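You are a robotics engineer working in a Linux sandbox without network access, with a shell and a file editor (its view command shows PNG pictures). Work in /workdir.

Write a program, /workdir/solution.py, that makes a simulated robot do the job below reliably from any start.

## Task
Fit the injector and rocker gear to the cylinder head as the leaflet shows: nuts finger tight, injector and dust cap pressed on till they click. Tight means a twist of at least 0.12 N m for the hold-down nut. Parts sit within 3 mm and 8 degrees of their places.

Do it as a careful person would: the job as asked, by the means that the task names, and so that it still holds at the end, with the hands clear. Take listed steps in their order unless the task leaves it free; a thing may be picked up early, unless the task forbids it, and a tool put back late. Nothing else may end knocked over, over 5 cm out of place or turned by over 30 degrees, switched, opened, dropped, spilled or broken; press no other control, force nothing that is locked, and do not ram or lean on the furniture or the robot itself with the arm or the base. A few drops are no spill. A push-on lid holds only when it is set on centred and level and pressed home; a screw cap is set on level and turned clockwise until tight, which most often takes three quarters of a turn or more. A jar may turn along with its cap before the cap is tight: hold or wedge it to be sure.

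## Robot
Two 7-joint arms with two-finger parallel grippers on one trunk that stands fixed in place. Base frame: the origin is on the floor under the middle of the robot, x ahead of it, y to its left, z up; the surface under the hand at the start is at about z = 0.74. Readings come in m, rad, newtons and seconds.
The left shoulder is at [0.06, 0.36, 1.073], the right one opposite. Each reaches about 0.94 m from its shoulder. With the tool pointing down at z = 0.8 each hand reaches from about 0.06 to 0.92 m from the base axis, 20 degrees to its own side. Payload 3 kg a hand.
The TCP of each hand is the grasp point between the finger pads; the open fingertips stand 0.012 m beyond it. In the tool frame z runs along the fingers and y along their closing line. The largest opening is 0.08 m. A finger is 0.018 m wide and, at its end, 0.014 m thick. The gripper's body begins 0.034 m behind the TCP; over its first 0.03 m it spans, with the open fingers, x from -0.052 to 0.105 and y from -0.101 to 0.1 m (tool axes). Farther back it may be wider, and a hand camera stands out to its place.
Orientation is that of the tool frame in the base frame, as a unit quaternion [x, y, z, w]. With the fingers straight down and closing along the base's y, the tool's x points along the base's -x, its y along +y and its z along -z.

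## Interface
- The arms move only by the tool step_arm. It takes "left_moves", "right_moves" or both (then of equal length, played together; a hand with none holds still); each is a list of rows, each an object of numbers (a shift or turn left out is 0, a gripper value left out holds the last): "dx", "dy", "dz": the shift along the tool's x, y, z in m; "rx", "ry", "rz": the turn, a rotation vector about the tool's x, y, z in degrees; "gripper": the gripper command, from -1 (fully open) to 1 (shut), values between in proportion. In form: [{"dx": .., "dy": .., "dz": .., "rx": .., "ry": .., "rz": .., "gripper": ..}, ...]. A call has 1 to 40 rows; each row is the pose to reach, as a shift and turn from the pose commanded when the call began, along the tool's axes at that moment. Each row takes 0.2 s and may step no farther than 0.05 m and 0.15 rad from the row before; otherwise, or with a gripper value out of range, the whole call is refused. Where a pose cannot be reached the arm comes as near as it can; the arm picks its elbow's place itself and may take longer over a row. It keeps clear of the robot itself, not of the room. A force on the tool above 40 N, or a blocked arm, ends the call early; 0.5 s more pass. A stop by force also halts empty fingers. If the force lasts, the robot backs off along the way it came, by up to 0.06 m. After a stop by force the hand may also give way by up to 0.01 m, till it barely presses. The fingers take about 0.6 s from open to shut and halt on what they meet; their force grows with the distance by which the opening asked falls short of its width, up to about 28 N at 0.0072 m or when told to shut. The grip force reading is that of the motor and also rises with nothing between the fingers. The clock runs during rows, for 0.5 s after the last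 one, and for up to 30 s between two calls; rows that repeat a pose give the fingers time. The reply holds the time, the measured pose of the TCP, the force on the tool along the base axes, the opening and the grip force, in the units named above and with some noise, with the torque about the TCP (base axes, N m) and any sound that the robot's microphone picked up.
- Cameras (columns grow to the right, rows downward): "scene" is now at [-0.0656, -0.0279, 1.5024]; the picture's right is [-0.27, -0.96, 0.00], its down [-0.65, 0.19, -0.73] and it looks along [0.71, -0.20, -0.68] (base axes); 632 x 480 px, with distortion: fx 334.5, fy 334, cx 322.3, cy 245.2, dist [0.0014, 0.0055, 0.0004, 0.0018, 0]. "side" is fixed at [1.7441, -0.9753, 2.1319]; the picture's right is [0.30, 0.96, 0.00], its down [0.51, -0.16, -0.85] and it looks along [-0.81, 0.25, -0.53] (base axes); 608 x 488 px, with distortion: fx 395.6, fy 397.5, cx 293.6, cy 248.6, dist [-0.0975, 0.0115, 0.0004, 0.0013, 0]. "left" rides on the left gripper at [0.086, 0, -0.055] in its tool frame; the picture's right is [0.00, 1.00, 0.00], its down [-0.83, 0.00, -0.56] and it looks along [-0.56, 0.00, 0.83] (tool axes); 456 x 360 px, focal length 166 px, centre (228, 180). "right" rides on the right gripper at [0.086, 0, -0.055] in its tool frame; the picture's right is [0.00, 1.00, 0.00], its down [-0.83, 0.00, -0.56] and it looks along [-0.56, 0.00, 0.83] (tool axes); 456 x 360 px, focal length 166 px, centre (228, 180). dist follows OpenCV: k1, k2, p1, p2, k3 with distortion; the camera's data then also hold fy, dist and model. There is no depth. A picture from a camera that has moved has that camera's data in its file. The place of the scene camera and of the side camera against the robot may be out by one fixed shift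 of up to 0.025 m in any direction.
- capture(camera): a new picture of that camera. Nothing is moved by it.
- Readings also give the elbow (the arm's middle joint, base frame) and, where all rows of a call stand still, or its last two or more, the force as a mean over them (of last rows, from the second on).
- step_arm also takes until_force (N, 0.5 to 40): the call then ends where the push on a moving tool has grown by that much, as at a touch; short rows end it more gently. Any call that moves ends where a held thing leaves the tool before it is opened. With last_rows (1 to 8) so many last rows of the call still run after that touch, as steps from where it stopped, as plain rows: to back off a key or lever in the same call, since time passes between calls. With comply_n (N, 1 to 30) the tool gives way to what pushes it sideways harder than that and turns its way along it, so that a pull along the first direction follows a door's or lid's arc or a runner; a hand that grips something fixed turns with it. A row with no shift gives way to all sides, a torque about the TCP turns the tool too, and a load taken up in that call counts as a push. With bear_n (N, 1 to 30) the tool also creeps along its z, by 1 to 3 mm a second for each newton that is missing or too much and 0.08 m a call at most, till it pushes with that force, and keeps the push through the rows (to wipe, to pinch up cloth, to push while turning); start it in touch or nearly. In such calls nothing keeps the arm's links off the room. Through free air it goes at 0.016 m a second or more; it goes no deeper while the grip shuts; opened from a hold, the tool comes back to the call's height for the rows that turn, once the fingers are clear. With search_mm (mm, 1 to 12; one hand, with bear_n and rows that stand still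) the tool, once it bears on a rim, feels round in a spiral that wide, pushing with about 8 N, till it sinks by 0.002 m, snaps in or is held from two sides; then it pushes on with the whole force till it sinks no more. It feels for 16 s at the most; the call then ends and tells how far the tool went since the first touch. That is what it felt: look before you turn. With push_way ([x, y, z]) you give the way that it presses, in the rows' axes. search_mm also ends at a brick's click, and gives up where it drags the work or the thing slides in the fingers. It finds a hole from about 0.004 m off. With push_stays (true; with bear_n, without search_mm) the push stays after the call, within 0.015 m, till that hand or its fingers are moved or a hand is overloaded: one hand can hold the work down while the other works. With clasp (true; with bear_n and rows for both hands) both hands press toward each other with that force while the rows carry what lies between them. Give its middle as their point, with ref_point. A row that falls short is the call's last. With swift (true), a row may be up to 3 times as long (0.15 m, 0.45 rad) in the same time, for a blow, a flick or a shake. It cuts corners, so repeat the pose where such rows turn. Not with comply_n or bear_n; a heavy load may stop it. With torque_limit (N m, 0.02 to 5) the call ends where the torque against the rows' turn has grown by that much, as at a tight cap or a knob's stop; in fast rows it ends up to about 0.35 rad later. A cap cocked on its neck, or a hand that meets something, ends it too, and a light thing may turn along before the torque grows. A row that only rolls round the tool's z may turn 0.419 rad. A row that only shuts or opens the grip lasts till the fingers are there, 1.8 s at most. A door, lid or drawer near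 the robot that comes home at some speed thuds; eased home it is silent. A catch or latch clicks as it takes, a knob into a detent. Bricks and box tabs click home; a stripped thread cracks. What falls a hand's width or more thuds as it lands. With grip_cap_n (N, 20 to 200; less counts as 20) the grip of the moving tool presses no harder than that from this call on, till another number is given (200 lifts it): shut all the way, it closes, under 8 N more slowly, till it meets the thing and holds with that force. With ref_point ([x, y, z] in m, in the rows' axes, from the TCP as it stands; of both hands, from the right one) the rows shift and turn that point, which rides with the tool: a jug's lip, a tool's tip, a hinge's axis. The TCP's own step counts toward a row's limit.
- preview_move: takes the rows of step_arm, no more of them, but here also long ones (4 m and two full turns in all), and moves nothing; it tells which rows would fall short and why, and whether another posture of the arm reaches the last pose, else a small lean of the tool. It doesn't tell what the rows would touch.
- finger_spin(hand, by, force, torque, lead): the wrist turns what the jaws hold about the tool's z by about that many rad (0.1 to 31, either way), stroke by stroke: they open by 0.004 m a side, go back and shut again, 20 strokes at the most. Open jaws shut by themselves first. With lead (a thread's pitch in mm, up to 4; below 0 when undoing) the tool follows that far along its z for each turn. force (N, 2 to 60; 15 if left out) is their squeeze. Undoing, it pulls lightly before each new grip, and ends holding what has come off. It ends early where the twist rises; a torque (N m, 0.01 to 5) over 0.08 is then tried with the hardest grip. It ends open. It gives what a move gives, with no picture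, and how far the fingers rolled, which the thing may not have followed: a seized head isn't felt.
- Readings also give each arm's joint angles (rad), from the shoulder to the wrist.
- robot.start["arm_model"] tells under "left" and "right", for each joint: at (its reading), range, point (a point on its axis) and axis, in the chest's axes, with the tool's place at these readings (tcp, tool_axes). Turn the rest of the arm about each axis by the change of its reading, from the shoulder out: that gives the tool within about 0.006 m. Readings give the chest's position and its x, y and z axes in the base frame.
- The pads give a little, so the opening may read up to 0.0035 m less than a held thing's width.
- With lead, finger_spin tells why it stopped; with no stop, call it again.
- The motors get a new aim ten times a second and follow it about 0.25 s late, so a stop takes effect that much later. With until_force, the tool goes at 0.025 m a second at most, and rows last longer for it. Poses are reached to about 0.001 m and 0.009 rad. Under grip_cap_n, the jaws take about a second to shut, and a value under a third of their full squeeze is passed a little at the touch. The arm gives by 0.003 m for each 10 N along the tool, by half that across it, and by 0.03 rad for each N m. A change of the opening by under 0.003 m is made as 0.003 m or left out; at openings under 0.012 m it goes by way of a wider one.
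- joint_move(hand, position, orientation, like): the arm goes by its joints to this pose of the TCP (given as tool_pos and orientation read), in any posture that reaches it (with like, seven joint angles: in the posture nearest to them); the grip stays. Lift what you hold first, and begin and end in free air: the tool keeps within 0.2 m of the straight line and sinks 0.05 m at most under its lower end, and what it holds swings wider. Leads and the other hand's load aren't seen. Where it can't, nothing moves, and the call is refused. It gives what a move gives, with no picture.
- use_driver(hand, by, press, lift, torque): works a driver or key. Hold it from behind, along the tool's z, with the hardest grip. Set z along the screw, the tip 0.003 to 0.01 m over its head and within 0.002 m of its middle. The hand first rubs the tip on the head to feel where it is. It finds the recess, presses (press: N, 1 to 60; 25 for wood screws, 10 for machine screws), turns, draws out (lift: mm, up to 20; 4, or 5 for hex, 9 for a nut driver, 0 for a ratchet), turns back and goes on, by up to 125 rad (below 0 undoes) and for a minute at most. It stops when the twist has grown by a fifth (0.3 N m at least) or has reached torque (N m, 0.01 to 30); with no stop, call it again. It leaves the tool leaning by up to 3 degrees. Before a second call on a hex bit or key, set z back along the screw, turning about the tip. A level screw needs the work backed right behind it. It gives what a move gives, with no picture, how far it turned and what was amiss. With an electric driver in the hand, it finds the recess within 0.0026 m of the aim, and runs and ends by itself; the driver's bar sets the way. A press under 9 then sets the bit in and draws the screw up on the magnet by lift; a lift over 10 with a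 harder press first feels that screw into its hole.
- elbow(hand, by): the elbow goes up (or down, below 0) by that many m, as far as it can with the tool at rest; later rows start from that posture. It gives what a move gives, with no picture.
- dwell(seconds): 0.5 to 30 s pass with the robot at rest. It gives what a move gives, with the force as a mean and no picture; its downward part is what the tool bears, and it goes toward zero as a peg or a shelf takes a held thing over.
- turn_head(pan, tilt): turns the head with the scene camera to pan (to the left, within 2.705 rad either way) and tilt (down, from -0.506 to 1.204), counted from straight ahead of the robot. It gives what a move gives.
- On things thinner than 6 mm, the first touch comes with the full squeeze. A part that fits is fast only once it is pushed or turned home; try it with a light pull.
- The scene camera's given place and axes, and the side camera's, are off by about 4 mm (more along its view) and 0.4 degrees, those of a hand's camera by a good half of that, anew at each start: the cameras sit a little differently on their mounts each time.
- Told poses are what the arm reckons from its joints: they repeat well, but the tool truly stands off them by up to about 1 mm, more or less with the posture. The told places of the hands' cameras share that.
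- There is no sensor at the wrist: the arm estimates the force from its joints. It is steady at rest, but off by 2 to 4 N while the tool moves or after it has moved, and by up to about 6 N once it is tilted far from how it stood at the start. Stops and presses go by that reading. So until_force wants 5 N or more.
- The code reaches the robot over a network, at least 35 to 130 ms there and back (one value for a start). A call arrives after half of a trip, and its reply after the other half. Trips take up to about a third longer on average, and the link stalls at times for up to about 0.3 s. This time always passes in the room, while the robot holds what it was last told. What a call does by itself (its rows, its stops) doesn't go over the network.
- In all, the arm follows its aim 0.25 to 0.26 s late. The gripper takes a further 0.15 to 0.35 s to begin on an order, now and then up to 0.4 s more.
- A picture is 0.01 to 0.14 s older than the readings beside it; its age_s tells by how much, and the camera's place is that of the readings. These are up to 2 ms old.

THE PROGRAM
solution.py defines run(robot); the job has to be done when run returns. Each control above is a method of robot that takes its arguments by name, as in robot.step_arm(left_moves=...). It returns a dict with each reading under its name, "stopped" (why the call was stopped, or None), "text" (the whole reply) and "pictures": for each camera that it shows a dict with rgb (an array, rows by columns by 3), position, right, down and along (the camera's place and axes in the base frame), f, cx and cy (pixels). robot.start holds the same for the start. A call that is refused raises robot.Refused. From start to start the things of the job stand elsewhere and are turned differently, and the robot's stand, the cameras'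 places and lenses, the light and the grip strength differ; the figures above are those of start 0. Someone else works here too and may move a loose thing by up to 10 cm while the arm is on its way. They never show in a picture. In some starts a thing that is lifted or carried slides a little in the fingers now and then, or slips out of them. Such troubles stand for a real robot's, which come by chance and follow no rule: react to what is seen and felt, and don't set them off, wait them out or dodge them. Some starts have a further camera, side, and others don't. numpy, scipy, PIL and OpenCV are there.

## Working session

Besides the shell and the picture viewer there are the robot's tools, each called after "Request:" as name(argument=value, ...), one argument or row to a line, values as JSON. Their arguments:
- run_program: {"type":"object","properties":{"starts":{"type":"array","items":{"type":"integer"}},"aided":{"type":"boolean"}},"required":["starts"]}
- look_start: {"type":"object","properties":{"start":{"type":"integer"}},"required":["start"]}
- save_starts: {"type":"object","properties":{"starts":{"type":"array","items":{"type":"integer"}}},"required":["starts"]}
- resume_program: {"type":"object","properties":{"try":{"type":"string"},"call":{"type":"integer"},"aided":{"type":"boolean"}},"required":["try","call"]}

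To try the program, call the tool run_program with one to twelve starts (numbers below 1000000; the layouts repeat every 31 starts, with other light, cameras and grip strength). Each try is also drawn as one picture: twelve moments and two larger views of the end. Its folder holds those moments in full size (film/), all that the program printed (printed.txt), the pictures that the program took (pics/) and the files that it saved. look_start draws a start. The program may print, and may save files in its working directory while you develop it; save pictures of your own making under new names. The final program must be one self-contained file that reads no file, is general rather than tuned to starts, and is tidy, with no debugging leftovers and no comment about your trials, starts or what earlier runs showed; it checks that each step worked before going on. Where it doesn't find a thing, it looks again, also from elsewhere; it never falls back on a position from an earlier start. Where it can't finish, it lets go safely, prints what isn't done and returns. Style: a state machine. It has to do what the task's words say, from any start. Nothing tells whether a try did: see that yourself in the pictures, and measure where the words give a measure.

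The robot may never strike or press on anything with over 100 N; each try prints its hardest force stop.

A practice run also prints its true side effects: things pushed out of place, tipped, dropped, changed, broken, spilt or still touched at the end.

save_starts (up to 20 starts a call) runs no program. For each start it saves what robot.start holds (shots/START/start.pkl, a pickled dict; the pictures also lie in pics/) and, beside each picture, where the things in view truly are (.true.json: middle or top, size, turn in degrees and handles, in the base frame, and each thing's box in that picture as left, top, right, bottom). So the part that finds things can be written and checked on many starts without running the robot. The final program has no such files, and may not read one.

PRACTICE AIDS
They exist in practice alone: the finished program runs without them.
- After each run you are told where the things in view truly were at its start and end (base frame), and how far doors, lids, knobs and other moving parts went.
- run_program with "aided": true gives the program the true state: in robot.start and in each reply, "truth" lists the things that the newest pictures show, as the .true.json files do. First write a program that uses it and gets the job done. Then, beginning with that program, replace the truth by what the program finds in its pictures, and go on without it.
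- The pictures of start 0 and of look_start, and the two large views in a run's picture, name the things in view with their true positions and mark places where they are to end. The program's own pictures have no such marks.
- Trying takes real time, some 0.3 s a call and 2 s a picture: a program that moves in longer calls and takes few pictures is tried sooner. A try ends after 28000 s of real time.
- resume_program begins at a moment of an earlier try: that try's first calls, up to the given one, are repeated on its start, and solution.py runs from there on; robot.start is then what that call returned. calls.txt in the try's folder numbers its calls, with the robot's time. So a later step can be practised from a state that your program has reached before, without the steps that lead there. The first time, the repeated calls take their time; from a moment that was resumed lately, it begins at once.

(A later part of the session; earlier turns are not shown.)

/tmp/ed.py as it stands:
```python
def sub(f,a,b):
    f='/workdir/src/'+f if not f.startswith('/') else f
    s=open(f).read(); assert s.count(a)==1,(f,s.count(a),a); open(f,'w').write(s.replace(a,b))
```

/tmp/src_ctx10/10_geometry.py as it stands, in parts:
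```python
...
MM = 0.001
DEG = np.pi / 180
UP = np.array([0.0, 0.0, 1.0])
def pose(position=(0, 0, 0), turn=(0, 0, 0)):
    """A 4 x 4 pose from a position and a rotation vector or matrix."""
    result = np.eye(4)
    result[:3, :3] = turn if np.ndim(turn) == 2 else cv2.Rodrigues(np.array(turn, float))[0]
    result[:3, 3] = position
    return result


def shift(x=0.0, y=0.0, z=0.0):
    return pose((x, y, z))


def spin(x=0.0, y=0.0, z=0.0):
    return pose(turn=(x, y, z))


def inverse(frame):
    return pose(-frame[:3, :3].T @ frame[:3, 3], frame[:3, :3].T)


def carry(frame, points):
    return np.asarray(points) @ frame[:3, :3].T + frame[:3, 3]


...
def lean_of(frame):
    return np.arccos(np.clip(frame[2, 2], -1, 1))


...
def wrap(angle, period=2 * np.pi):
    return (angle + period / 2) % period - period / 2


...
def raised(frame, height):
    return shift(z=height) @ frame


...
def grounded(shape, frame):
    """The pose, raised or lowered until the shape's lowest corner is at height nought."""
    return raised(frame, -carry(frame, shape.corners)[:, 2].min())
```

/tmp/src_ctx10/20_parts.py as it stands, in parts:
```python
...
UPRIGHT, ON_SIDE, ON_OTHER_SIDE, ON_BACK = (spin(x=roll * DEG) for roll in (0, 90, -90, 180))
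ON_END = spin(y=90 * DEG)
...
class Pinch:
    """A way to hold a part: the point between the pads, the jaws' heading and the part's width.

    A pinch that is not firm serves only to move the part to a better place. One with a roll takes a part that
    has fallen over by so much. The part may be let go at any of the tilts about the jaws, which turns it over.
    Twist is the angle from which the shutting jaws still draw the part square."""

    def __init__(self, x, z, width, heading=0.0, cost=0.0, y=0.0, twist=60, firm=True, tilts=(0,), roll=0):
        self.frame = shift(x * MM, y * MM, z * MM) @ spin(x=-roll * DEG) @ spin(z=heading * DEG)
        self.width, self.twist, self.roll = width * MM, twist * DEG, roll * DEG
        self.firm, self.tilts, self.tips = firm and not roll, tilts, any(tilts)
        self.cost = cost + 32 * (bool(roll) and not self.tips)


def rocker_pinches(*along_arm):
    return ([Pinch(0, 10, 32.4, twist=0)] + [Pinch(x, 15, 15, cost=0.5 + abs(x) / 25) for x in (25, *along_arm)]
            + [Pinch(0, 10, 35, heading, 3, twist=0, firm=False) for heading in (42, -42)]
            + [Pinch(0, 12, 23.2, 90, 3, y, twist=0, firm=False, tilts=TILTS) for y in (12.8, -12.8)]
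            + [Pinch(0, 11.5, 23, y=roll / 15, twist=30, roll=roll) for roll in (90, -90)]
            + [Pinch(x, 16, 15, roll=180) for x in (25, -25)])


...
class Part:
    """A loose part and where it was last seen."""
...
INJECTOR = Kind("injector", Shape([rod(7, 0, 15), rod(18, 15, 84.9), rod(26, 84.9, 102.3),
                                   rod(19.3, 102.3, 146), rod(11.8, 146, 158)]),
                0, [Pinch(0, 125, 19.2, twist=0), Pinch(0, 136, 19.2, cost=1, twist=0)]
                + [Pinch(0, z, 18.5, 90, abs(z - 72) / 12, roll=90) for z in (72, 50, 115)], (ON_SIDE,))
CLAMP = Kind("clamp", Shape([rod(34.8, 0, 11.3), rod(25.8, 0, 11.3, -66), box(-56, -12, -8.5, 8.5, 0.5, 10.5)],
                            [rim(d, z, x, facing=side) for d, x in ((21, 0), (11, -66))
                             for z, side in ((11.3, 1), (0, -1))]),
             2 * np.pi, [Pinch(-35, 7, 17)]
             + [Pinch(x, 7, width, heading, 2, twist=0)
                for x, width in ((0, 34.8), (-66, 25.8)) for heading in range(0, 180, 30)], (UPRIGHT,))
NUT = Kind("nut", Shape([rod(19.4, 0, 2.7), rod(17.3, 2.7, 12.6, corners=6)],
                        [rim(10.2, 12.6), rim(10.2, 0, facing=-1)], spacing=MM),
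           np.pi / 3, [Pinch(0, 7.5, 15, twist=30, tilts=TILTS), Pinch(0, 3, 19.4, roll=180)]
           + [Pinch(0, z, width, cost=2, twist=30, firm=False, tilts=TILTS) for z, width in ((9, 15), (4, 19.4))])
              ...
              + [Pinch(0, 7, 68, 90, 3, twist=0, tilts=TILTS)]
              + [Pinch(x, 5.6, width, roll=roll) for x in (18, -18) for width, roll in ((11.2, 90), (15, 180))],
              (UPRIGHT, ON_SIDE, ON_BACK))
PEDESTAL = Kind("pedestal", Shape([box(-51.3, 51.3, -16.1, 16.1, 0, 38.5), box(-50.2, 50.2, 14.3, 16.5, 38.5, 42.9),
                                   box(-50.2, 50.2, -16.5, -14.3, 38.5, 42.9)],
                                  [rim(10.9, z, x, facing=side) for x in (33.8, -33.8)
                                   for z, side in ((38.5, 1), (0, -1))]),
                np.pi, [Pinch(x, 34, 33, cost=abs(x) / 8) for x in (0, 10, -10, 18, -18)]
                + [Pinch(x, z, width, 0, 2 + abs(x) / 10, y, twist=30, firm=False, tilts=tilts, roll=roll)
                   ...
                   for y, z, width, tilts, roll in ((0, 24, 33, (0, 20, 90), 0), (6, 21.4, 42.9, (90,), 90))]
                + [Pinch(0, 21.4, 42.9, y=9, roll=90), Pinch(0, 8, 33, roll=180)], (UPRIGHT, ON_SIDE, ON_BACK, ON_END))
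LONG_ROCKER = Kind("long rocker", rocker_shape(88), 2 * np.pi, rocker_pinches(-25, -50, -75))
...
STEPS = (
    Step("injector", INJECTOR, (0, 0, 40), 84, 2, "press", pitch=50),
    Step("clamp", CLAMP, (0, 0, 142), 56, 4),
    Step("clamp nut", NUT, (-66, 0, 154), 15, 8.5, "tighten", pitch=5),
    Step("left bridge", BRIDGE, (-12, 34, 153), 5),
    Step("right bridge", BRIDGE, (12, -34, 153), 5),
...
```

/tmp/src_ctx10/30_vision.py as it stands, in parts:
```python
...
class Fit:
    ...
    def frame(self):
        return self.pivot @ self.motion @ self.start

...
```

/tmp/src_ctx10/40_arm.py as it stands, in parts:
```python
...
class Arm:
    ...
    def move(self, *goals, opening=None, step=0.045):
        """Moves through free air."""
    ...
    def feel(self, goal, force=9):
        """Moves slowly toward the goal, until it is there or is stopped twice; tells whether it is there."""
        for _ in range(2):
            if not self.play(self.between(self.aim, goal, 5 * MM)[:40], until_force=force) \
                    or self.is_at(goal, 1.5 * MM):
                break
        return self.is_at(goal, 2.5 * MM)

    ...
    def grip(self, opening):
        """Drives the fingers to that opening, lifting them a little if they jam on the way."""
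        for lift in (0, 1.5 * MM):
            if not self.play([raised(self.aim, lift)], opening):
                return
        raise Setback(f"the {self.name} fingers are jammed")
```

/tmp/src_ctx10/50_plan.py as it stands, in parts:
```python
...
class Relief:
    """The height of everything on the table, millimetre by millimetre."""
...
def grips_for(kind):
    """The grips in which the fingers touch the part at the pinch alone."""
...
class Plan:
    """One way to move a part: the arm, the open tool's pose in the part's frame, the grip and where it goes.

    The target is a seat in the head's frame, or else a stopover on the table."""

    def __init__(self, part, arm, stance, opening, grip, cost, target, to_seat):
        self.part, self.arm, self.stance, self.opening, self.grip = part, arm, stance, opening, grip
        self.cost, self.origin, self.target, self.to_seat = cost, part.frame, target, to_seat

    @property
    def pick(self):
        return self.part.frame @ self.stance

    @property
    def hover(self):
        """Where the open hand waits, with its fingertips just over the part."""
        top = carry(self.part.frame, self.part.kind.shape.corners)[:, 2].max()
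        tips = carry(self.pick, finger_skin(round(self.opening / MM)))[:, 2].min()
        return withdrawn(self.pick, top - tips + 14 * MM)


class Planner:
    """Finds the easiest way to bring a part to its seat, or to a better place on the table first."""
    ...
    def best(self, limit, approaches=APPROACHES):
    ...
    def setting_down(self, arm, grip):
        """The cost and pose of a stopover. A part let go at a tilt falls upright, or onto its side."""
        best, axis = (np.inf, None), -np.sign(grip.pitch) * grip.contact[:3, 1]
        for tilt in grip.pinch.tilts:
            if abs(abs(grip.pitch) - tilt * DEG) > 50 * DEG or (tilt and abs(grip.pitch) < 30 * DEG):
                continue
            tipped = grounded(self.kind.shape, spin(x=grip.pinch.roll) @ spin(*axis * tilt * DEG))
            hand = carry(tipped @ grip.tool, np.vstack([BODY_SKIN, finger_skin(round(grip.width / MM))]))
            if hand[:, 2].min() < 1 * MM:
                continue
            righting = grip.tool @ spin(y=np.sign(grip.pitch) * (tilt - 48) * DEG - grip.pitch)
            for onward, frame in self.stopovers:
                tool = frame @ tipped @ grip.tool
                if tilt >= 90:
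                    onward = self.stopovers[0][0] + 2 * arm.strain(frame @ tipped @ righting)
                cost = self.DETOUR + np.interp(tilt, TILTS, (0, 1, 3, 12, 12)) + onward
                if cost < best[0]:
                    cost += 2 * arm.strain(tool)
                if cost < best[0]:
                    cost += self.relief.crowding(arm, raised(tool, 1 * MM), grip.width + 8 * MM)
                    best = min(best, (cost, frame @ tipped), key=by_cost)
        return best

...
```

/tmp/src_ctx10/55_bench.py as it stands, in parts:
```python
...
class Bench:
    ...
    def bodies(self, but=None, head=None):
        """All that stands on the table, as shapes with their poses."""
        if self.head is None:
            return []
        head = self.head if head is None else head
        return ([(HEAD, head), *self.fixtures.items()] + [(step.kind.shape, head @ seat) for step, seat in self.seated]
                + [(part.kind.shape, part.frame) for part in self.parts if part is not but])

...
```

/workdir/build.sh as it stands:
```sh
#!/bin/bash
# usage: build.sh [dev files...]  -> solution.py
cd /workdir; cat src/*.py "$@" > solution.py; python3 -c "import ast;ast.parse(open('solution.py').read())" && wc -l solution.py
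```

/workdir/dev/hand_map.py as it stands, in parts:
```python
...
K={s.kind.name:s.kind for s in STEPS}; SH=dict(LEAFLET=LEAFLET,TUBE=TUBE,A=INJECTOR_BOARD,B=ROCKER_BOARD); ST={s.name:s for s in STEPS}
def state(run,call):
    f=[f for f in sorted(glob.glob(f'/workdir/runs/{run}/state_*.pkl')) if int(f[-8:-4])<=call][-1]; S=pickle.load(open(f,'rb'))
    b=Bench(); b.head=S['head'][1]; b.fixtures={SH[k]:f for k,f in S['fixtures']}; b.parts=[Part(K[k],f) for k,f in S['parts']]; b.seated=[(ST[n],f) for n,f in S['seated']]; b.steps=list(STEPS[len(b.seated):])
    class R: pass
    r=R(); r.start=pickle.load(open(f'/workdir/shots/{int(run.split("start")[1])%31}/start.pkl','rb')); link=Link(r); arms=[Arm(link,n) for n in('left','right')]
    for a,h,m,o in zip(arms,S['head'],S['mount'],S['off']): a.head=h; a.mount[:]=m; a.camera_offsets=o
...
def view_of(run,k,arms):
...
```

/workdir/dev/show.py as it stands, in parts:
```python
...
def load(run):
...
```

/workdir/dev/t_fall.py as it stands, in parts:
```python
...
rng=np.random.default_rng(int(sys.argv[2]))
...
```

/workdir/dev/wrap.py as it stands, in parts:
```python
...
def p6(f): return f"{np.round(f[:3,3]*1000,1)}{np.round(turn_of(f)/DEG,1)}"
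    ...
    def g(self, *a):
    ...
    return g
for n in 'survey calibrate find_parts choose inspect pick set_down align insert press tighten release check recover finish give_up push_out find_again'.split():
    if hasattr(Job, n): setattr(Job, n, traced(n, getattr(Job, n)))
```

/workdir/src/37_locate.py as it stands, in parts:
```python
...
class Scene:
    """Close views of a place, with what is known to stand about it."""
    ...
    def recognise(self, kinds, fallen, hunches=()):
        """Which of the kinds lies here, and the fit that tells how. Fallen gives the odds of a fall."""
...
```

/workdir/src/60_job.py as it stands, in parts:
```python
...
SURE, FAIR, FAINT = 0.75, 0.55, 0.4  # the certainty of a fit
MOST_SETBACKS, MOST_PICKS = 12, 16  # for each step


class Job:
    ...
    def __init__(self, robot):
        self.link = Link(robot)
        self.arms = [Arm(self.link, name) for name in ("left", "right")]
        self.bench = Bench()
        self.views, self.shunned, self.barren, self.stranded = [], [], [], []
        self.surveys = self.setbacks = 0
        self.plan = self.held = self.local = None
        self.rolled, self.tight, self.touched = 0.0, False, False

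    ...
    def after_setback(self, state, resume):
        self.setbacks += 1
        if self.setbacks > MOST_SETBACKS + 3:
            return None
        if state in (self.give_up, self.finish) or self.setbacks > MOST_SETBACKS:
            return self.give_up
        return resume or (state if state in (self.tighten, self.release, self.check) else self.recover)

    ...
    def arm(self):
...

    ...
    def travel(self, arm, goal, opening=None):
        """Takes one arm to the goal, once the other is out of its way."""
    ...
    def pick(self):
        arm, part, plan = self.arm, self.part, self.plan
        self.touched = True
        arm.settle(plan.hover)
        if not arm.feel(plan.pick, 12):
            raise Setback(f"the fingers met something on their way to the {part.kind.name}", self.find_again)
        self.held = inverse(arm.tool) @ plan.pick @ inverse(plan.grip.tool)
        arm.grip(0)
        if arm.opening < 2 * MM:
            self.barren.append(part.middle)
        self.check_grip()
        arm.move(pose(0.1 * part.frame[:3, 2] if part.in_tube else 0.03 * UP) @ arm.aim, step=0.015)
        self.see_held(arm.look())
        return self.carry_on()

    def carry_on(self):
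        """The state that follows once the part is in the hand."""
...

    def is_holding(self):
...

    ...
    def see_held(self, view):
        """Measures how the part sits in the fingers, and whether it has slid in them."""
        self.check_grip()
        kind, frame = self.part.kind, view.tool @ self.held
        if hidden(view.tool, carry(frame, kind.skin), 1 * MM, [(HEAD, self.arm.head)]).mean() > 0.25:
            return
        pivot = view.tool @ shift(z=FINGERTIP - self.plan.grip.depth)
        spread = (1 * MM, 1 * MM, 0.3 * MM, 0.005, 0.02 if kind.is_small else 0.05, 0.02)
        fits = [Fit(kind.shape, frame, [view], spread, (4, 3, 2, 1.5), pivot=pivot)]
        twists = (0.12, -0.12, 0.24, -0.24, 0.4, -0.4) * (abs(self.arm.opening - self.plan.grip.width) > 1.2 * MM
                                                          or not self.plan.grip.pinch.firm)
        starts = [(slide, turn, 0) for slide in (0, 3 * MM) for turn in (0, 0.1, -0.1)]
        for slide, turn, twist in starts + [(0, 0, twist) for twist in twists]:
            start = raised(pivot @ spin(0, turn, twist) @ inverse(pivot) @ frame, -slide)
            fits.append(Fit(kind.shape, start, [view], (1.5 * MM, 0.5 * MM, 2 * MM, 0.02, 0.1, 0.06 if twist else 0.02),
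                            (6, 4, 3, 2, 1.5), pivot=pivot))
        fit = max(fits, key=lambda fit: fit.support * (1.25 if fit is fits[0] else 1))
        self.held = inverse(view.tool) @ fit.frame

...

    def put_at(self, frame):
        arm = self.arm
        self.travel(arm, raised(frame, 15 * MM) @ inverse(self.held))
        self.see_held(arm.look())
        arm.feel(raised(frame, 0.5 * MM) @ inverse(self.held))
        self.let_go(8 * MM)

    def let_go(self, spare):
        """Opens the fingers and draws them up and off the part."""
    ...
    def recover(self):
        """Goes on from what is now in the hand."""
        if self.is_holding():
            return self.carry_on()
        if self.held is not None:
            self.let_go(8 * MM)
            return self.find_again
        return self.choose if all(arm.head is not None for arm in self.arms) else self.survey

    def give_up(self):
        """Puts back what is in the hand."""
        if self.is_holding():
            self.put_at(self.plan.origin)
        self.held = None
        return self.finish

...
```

```bash
cd /workdir && cat dev/t_fall.py; cat dev/t_plan.py | head -30
```

```text
# usage: t_fall.py N seed : plans for parts dropped at random near where they lay or near the head
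exec(open('/workdir/dev/data.py').read())
L=pickle.load(open('/workdir/dev/layouts.pkl','rb')); K={s.kind.name:s.kind for s in STEPS}; SH=dict(LEAFLET=LEAFLET,TUBE=TUBE,A=INJECTOR_BOARD,B=ROCKER_BOARD)
class R: pass
rng=np.random.default_rng(int(sys.argv[2]))
for it in range(int(sys.argv[1])):
    s=int(rng.integers(31)); r=R(); r.start=pickle.load(open(f'/workdir/shots/{s}/start.pkl','rb')); link=Link(r); arms=[Arm(link,n) for n in('left','right')]
    head,fx,P=L[s]; b=Bench(); b.head=head; b.fixtures={SH[n]:f for n,f in fx}; b.parts=[Part(K[n],f) for n,f in P]
    for a in arms:a.head=head
    k=int(rng.choice([0,2,3,4,6,7,8,10] if len(sys.argv)<4 else list(map(int,sys.argv[3:])))); step=STEPS[k]
    for st in STEPS[:k]:
        c=[p for p in b.parts if p.kind is st.kind]; b.parts.remove(c[0]); b.seated.append((st,st.seat))
    c=[p for p in b.parts if p.kind is step.kind]
    if not c or k==8 and 0: continue
    part=c[0]; kind=part.kind; rel=Relief(b.bodies(part)); ground=Relief([x for x in b.bodies(part) if x[0] in (HEAD,*BOARDS)],guarded=False)
    for _ in range(200):
        roll=rng.choice([90,-90,180]) if kind is not INJECTOR else 90
        if kind is NUT and roll!=180: roll=103
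        xy=part.middle[:2]+rng.random()*(head[:2,3]-part.middle[:2])+rng.normal(0,0.02,2)
        f=shift(*xy,0.8)@spin(z=rng.random()*6.28)@spin(x=roll*DEG)@shift(*-kind.shape.middle)
        if rel.heights(carry(f,kind.skin),2).max()<TABLE+0.01: break
    else: continue
    f=settled(kind,f,ground); t=time.time(); part.frame=f; d=HEAD.solids[0].distance(np.array([[*(part.middle-head[:3,3])[:2],0.1]]))[0]
    txt=f'{s} {kind.name} {roll} rel {(part.middle-head[:3,3])[:2]*1000} d={d*1000:.0f} '
    for hop in range(5):
        pl=Planner(arms,part,step,rel).best(Planner.DEAREST)
        if not pl: txt+='NONE'; break
        txt+=f"{pl.arm.name[0]}{pl.cost:.0f} p{pl.grip.pitch/DEG:.0f} r{pl.grip.pinch.roll/DEG:.0f} x{pl.grip.contact[0,3]*1000:.0f}"
        if pl.to_seat: break
        tl=lean_of(pl.target)/DEG; txt+=f' >({tl:.0f}) '; f=pl.target
        if 5<tl<50 or 100<tl<120:
            ax=unit(np.cross(UP,f[:3,2])); f=nudged(f,np.r_[0,0,0,ax*((0 if tl<50 else 103 if kind is NUT else 90)-tl)*DEG])
        part.frame=raised(f,TABLE-carry(f,kind.shape.corners)[:,2].min())
    else: txt+='LOOP'
    print(txt,f'{time.time()-t:.0f}s',flush=True)
exec(open('/workdir/dev/data.py').read())
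L=pickle.load(open('/workdir/dev/layouts.pkl','rb')); K={s.kind.name:s.kind for s in STEPS}; SH=dict(LEAFLET=LEAFLET,TUBE=TUBE,A=INJECTOR_BOARD,B=ROCKER_BOARD)
class R: pass
def desc(pl,pick_only=False):
    g=pl.grip; rel=min((inverse(t@g.tool)@pl.stance for t in pl.part.kind.turns),key=lambda f:np.linalg.norm(turn_of(f)))
    return f"{pl.arm.name[0]}{pl.cost:.0f}"+(f"p{g.pitch/DEG:.0f}" if g.pitch else '')+(f"x{g.contact[0,3]*1000:.0f}" if g.contact[0,3] not in (0,-0.035) else '')+(f"h{yaw_of(g.pinch.frame)/DEG:.0f}" if abs(yaw_of(g.pinch.frame))>0.01 else '')+(f"d{g.depth*1000:.0f}" if g.depth<0.003 else '')+('~%.0f'%(np.linalg.norm(turn_of(rel))/DEG) if np.linalg.norm(turn_of(rel))>0.01 else '')+('O' if pl.opening>0.079 else '')
for s in map(int,sys.argv[1:]):
    r=R(); r.start=pickle.load(open(f'/workdir/shots/{s}/start.pkl','rb')); link=Link(r); arms=[Arm(link,n) for n in('left','right')]
    head,fx,P=L[s]; fix=[(SH[n],f) for n,f in fx]; parts=[Part(K[n],f) for n,f in P]
    for a in arms:a.head=head
    seated=[];out=[];t=time.time()
    for st in STEPS:
        txt=''
        for hop in range(4):
            opts=[]
            for p in parts:
                if p.kind is st.kind:
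                    rel=Relief([(HEAD,head)]+fix+seated+[(q.kind.shape,q.frame) for q in parts if q is not p])
                    pl=Planner(arms,p,st,rel).best(limit=min([o[0].cost for o in opts]+[45]))
                    if pl: opts.append((pl,p))
            if not opts:
                c=[p for p in parts if p.kind is st.kind][0]; txt+=f'--{st.name}{(c.middle-head[:3,3])[:2]}'; parts.remove(c); break
            pl,p=min(opts,key=lambda o:o[0].cost); txt+=desc(pl)
            if pl.to_seat: parts.remove(p); break
            p.frame=pl.target; txt+='>'
            if lean_of(p.frame)>0.1:
                tl=lean_of(p.frame)/DEG; txt+=f'({tl:.0f})'; ax=-np.sign(pl.grip.pitch)*pl.grip.contact[:3,1]; up=p.frame@spin(*-ax*tl*DEG)
                p.frame=up@spin(*ax*(0 if tl<50 else 103 if p.kind is NUT else 90)*DEG); p.frame=raised(p.frame,TABLE-carry(p.frame,p.kind.shape.corners)[:,2].min())
        else: txt+='LOOP'; parts.remove(p)
        out.append(txt); seated.append((st.kind.shape,head@st.seat))
```

```bash
cd /workdir && python3 - <<'E'
exec(open('/tmp/ed.py').read())
# pinches for fallen parts
sub('20_parts.py','''    has fallen over by so much. The part may be let go at any of the tilts about the jaws, which turns it over.
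    Twist is the angle from which the shutting jaws still draw the part square."""

    def __init__(self, x, z, width, heading=0.0, cost=0.0, y=0.0, twist=60, firm=True, tilts=(0,), roll=0):
        self.frame = shift(x * MM, y * MM, z * MM) @ spin(x=-roll * DEG) @ spin(z=heading * DEG)
        self.width, self.twist, self.roll = width * MM, twist * DEG, roll * DEG
''','''    has fallen over by so much. The part may be let go at any of the tilts about the jaws, or leant back by topple,
    which turns it over. Twist is the angle from which the shutting jaws still draw the part square."""

    def __init__(self, x, z, width, heading=0.0, cost=0.0, y=0.0, twist=60, firm=True, tilts=(0,), roll=0, topple=0):
        self.frame = shift(x * MM, y * MM, z * MM) @ spin(x=-roll * DEG) @ spin(z=heading * DEG)
        self.width, self.twist, self.roll, self.topple = width * MM, twist * DEG, roll * DEG, topple * DEG
''')
sub('50_plan.py','spin(x=grip.pinch.roll) @ spin(*axis','spin(x=grip.pinch.roll - grip.pinch.topple) @ spin(*axis')
sub('50_plan.py','''            tipped = grounded(self.kind.shape, spin(x=grip.pinch.roll - grip.pinch.topple) @ spin(*axis * tilt * DEG))
''','''            attitude = spin(x=grip.pinch.roll - grip.pinch.topple) @ spin(*axis * tilt * DEG)
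            tipped = grounded(self.kind.shape, attitude)
''')
sub('20_parts.py','''                for x, width in ((0, 34.8), (-66, 25.8)) for heading in range(0, 180, 30)], (UPRIGHT,))''',
'''                for x, width in ((0, 34.8), (-66, 25.8)) for heading in range(0, 180, 30)]
             + [Pinch(x, 5.6, width, y=y, roll=90, topple=26) for x, y, width in ((-33, 3, 10), (0, 12, 11.3))],
             (UPRIGHT, ON_SIDE))''')
sub('20_parts.py','''            + [Pinch(0, 11.5, 23, y=roll / 15, twist=30, roll=roll) for roll in (90, -90)]
            + [Pinch(x, 16, 15, roll=180) for x in (25, -25)])''','''            + [Pinch(x, z, width, 0, abs(x) / 10, y * roll / 90, twist=30, roll=roll) for roll in (90, -90)
               for x, y, z, width in ((0, 6, 11.5, 23), (-25, 2, 16.8, 10.3), (-50, 2, 18.5, 8.3))]
            + [Pinch(x, 16, 15, cost=abs(x) / 25, roll=180) for x in (25, -25, -50)])''')
sub('20_parts.py','''              + [Pinch(x, 5.6, width, roll=roll) for x in (18, -18) for width, roll in ((11.2, 90), (15, 180))],''',
'''              + [Pinch(x, 5.6, width, cost=abs(x) / 10, roll=roll)
                 for x in (18, -18, 28, -28) for width, roll in ((11.2, 90), (15, 180))],''')
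sub('20_parts.py','''                + [Pinch(0, 21.4, 42.9, y=9, roll=90), Pinch(0, 8, 33, roll=180)], (UPRIGHT, ON_SIDE, ON_BACK, ON_END))''',
'''                + [Pinch(x, z, width, 0, abs(x) / 8, y, roll=roll) for x in (0, 18, -18, 34, -34)
                   for y, z, width, roll in ((9, 21.4, 42.9, 90), (0, 8, 33, 180))],
                (UPRIGHT, ON_SIDE, ON_BACK, ON_END))''')
# the injector swings in the fingers
sub('60_job.py','''        arm.move(pose(0.1 * part.frame[:3, 2] if part.in_tube else 0.03 * UP) @ arm.aim, step=0.015)
''','''        lift = 0.1 * part.frame[:3, 2] if part.in_tube else (0.13 if part.kind is INJECTOR else 0.03) * UP
        arm.move(pose(lift) @ arm.aim, step=0.015)
''')
sub('60_job.py','''        starts = [(slide, turn, 0) for slide in (0, 3 * MM) for turn in (0, 0.1, -0.1)]
        for slide, turn, twist in starts + [(0, 0, twist) for twist in twists]:
''','''        swings = np.arange(-1.6, 1.6, 0.1) if kind is INJECTOR and lean_of(self.plan.origin) > 1 else ()
        starts = [(slide, turn, 0) for slide in (0, 3 * MM) for turn in (0, 0.1, -0.1)]
        for slide, turn, twist in starts + [(0, 0, twist) for twist in twists] + [(0, turn, 0) for turn in swings]:
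''')
sub('60_job.py','''and whether it has slid in them."""''','''and whether it has slid or swung in them."""''')
E
awk 'length>120' src/*.py
python3 - <<'E'
exec(open('/workdir/dev/hand_map.py').read())
for kind in K.values(): print(kind.name,len(grips_for(kind)),sorted({(round(g.pinch.frame[0,3]*1000),round(g.pinch.roll/DEG)) for g in grips_for(kind) if g.pinch.roll}))
run='031_start233'; b,arms=state(run,184); b.parts=[p for p in b.parts if p.kind is not CLAMP]
for k in (49,51,63,65,77):
    v=[view_of(run,j,arms) for j in (k,k+1)]
    kind,fit=Scene(v,np.array((.681,.116,.755)),b.bodies()).recognise((CLAMP,),0.9)
    print(k, kind and (fit.certainty, carry(fit.frame,CLAMP.shape.middle)*1000, fit.frame[:3,2]))
part=Part(CLAMP,fit.frame); t=time.time(); pl=Planner(arms,part,STEPS[1],Relief(b.bodies())).best(66); print(pl and (pl.cost,pl.grip.pitch/DEG,pl.to_seat,pl.grip.pinch.frame[0,3],p6(pl.target),lean_of(pl.target)/DEG),time.time()-t)
run='031_start224'; b,arms=state(run,703); part=Part(PEDESTAL,[f for f in pickle.load(open(f'/workdir/runs/{run}/fits.pkl','rb')) if f[1][0]==166][0][2])
t=time.time(); pl=Planner(arms,part,STEPS[5],Relief(b.bodies())).best(66); print(pl and (pl.cost,pl.grip.pitch/DEG,pl.to_seat,pl.grip.pinch.frame[0,3],p6(pl.target)),time.time()-t)
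E
```

```text
injector 218 [(0, 90)]
clamp 464 [(-33, 90), (0, 90)]
nut 201 [(0, 180)]
bridge 744 [(-28, 90), (-28, 180), (-18, 90), (-18, 180), (18, 90), (18, 180), (28, 90), (28, 180)]
pedestal 1462 [(-34, 90), (-34, 180), (-20, 90), (-18, 90), (-18, 180), (0, 90), (0, 180), (18, 90), (18, 180), (20, 90), (34, 90), (34, 180)]
long rocker 717 [(-50, -90), (-50, 90), (-50, 180), (-25, -90), (-25, 90), (-25, 180), (0, -90), (0, 90), (25, 180)]
short rocker 679 [(-50, -90), (-50, 90), (-50, 180), (-25, -90), (-25, 90), (-25, 180), (0, -90), (0, 90), (25, 180)]
dust cap 141 [(0, 180)]
49 (np.float64(0.5099529994823805), array([680.67, 115.13, 753.89]), array([0.07, 0.47, 0.88]))
51 (np.float64(0.918191558390124), array([680.69, 115.99, 755.45]), array([-0.19, -0.98, -0.01]))
63 (np.float64(0.9389921459826956), array([680.79, 115.78, 755.33]), array([-0.19, -0.98, -0.01]))
65 (np.float64(0.9559579640222237), array([680.58, 116.05, 755.47]), array([-0.19, -0.98, -0.01]))
77 (np.float64(0.9443384295764337), array([680.66, 115.74, 755.6 ]), array([-0.19, -0.98, -0.01]))
(np.float64(48.42771771710916), np.float64(-24.0), False, np.float64(-0.033), '[636.5 455.2 755.6][ 62.5 -16.7 -26.8]', np.float64(64.0)) 13.632966041564941
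(np.float64(44.06471853709559), np.float64(-12.0), False, np.float64(-0.018000000000000002), '[400.4  10.3 756.5][ 69.3 -69.3 -69.3]') 23.43513584136963
```

```bash
cd /workdir && python3 - <<'E'
exec(open('/tmp/ed.py').read())
sub('60_job.py','''        if self.setbacks > MOST_SETBACKS + 3:
            return None
        if state in (self.give_up, self.finish) or self.setbacks > MOST_SETBACKS:
            return self.give_up
''','''        if state in (self.give_up, self.finish):
            return self.give_up if self.setbacks < MOST_SETBACKS + 6 else None
        if self.setbacks > MOST_SETBACKS:
            return self.give_up
''') if 0 else None
sub('60_job.py','''        if self.setbacks > MOST_SETBACKS + 3:
            return None
        if state in (self.give_up, self.finish) or self.setbacks > MOST_SETBACKS:
            return self.give_up
''','''        if state in (self.give_up, self.finish):
            return self.finish if self.setbacks < MOST_HITCHES else None
        if self.setbacks > MOST_SETBACKS:
            return self.give_up
''')
sub('60_job.py','''MOST_SETBACKS, MOST_PICKS = 12, 16  # for each step
''','''MOST_SETBACKS, MOST_PICKS = 14, 16  # for each step
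MOST_HITCHES = 3  # for each grip, and on the way to rest
''')
sub('60_job.py','self.surveys = self.setbacks = 0','self.surveys = self.setbacks = self.hitches = 0')
sub('60_job.py','''        self.touched = True
''','''        self.touched, self.hitches = True, 0
''')
sub('60_job.py','''        self.held = inverse(arm.tool) @ plan.pick @ inverse(plan.grip.tool)
''','''        plan.origin = plan.pick @ inverse(plan.grip.tool)
        self.held = inverse(arm.tool) @ plan.origin
''')
sub('50_plan.py','''        self.cost, self.origin, self.target, self.to_seat = cost, part.frame, target, to_seat
''','''        self.cost, self.target, self.to_seat, self.origin = cost, target, to_seat, None
''')
sub('50_plan.py','''    The target is a seat in the head's frame, or else a stopover on the table."""''','''    The target is a seat in the head's frame, or else a stopover on the table; the origin is where it was gripped."""''')
sub('60_job.py','''    def put_at(self, frame):
        arm = self.arm
        self.travel(arm, raised(frame, 15 * MM) @ inverse(self.held))
''','''    def put_back(self):
        """Returns a part that will not go on, to grip it afresh."""
        self.put_at(self.plan.origin)
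        return self.find_again

    def put_at(self, frame):
        arm, height = self.arm, 0.1 if Part(self.part.kind, frame).in_tube else 15 * MM
        self.travel(arm, raised(frame, height) @ inverse(self.held))
''')
sub('60_job.py','''        if self.is_holding():
            return self.carry_on()
''','''        if self.is_holding():
            self.hitches += 1
            return self.carry_on() if self.hitches < MOST_HITCHES else self.put_back
''')
sub('60_job.py','''        """Puts back what is in the hand."""
        if self.is_holding():
            self.put_at(self.plan.origin)
        self.held = None
''','''        """Puts back what is in the hand, or at least lowers it onto whatever is below."""
        self.setbacks = 0
        if self.is_holding():
            with contextlib.suppress(Setback):
                self.put_at(self.plan.origin)
        if self.is_holding():
            self.arm.feel(raised(self.arm.aim, -0.2))
            self.let_go(8 * MM)
        self.held = None
''')
sub('/workdir/dev/wrap.py',"give_up push_out","give_up put_back push_out")
# t_fall: all kinds, upright landings too
sub('/workdir/dev/t_fall.py',"[0,2,3,4,6,7,8,10]","[0,1,2,3,4,5,6,7,8,10]")
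sub('/workdir/dev/t_fall.py',"roll=rng.choice([90,-90,180]) if kind is not INJECTOR else 90","roll=rng.choice([0,0,90,-90,180]) if kind is not INJECTOR else 90\n        if kind is CLAMP: roll=rng.choice([0,0,90])")
sub('/workdir/dev/t_fall.py',"if kind is NUT and roll!=180","if kind is NUT and abs(roll)==90")
sub('/workdir/dev/t_fall.py',"        if 5<tl<50 or","        if pl.grip.pinch.topple: f=shift(*f[:3,3])@spin(z=np.arctan2(f[1,0],f[0,0]))\n        elif 5<tl<50 or")
E
awk 'length>120' src/*.py; (timeout 560 python3 dev/t_fall.py 70 11 > /tmp/f1.txt &  timeout 560 python3 dev/t_fall.py 70 12 > /tmp/f2.txt; wait); cat /tmp/f1.txt /tmp/f2.txt | wc -l; grep -h -E "NONE|LOOP" /tmp/f1.txt /tmp/f2.txt
```

```text
100
6 dust cap -90 rel [187.09  27.88] d=77 NONE 8s
14 nut 180 rel [180.54  24.91] d=71 NONE 39s
6 dust cap 90 rel [168.36  15.99] d=58 NONE 10s
21 injector 90 rel [ 50.15 267.61] d=192 NONE 6s
2 bridge 0 rel [225.25 -87.49] d=118 NONE 27s
```

```bash
cd /workdir && ./build.sh dev/wrap.py dev/chaos.py
```

```text
2278 solution.py
```

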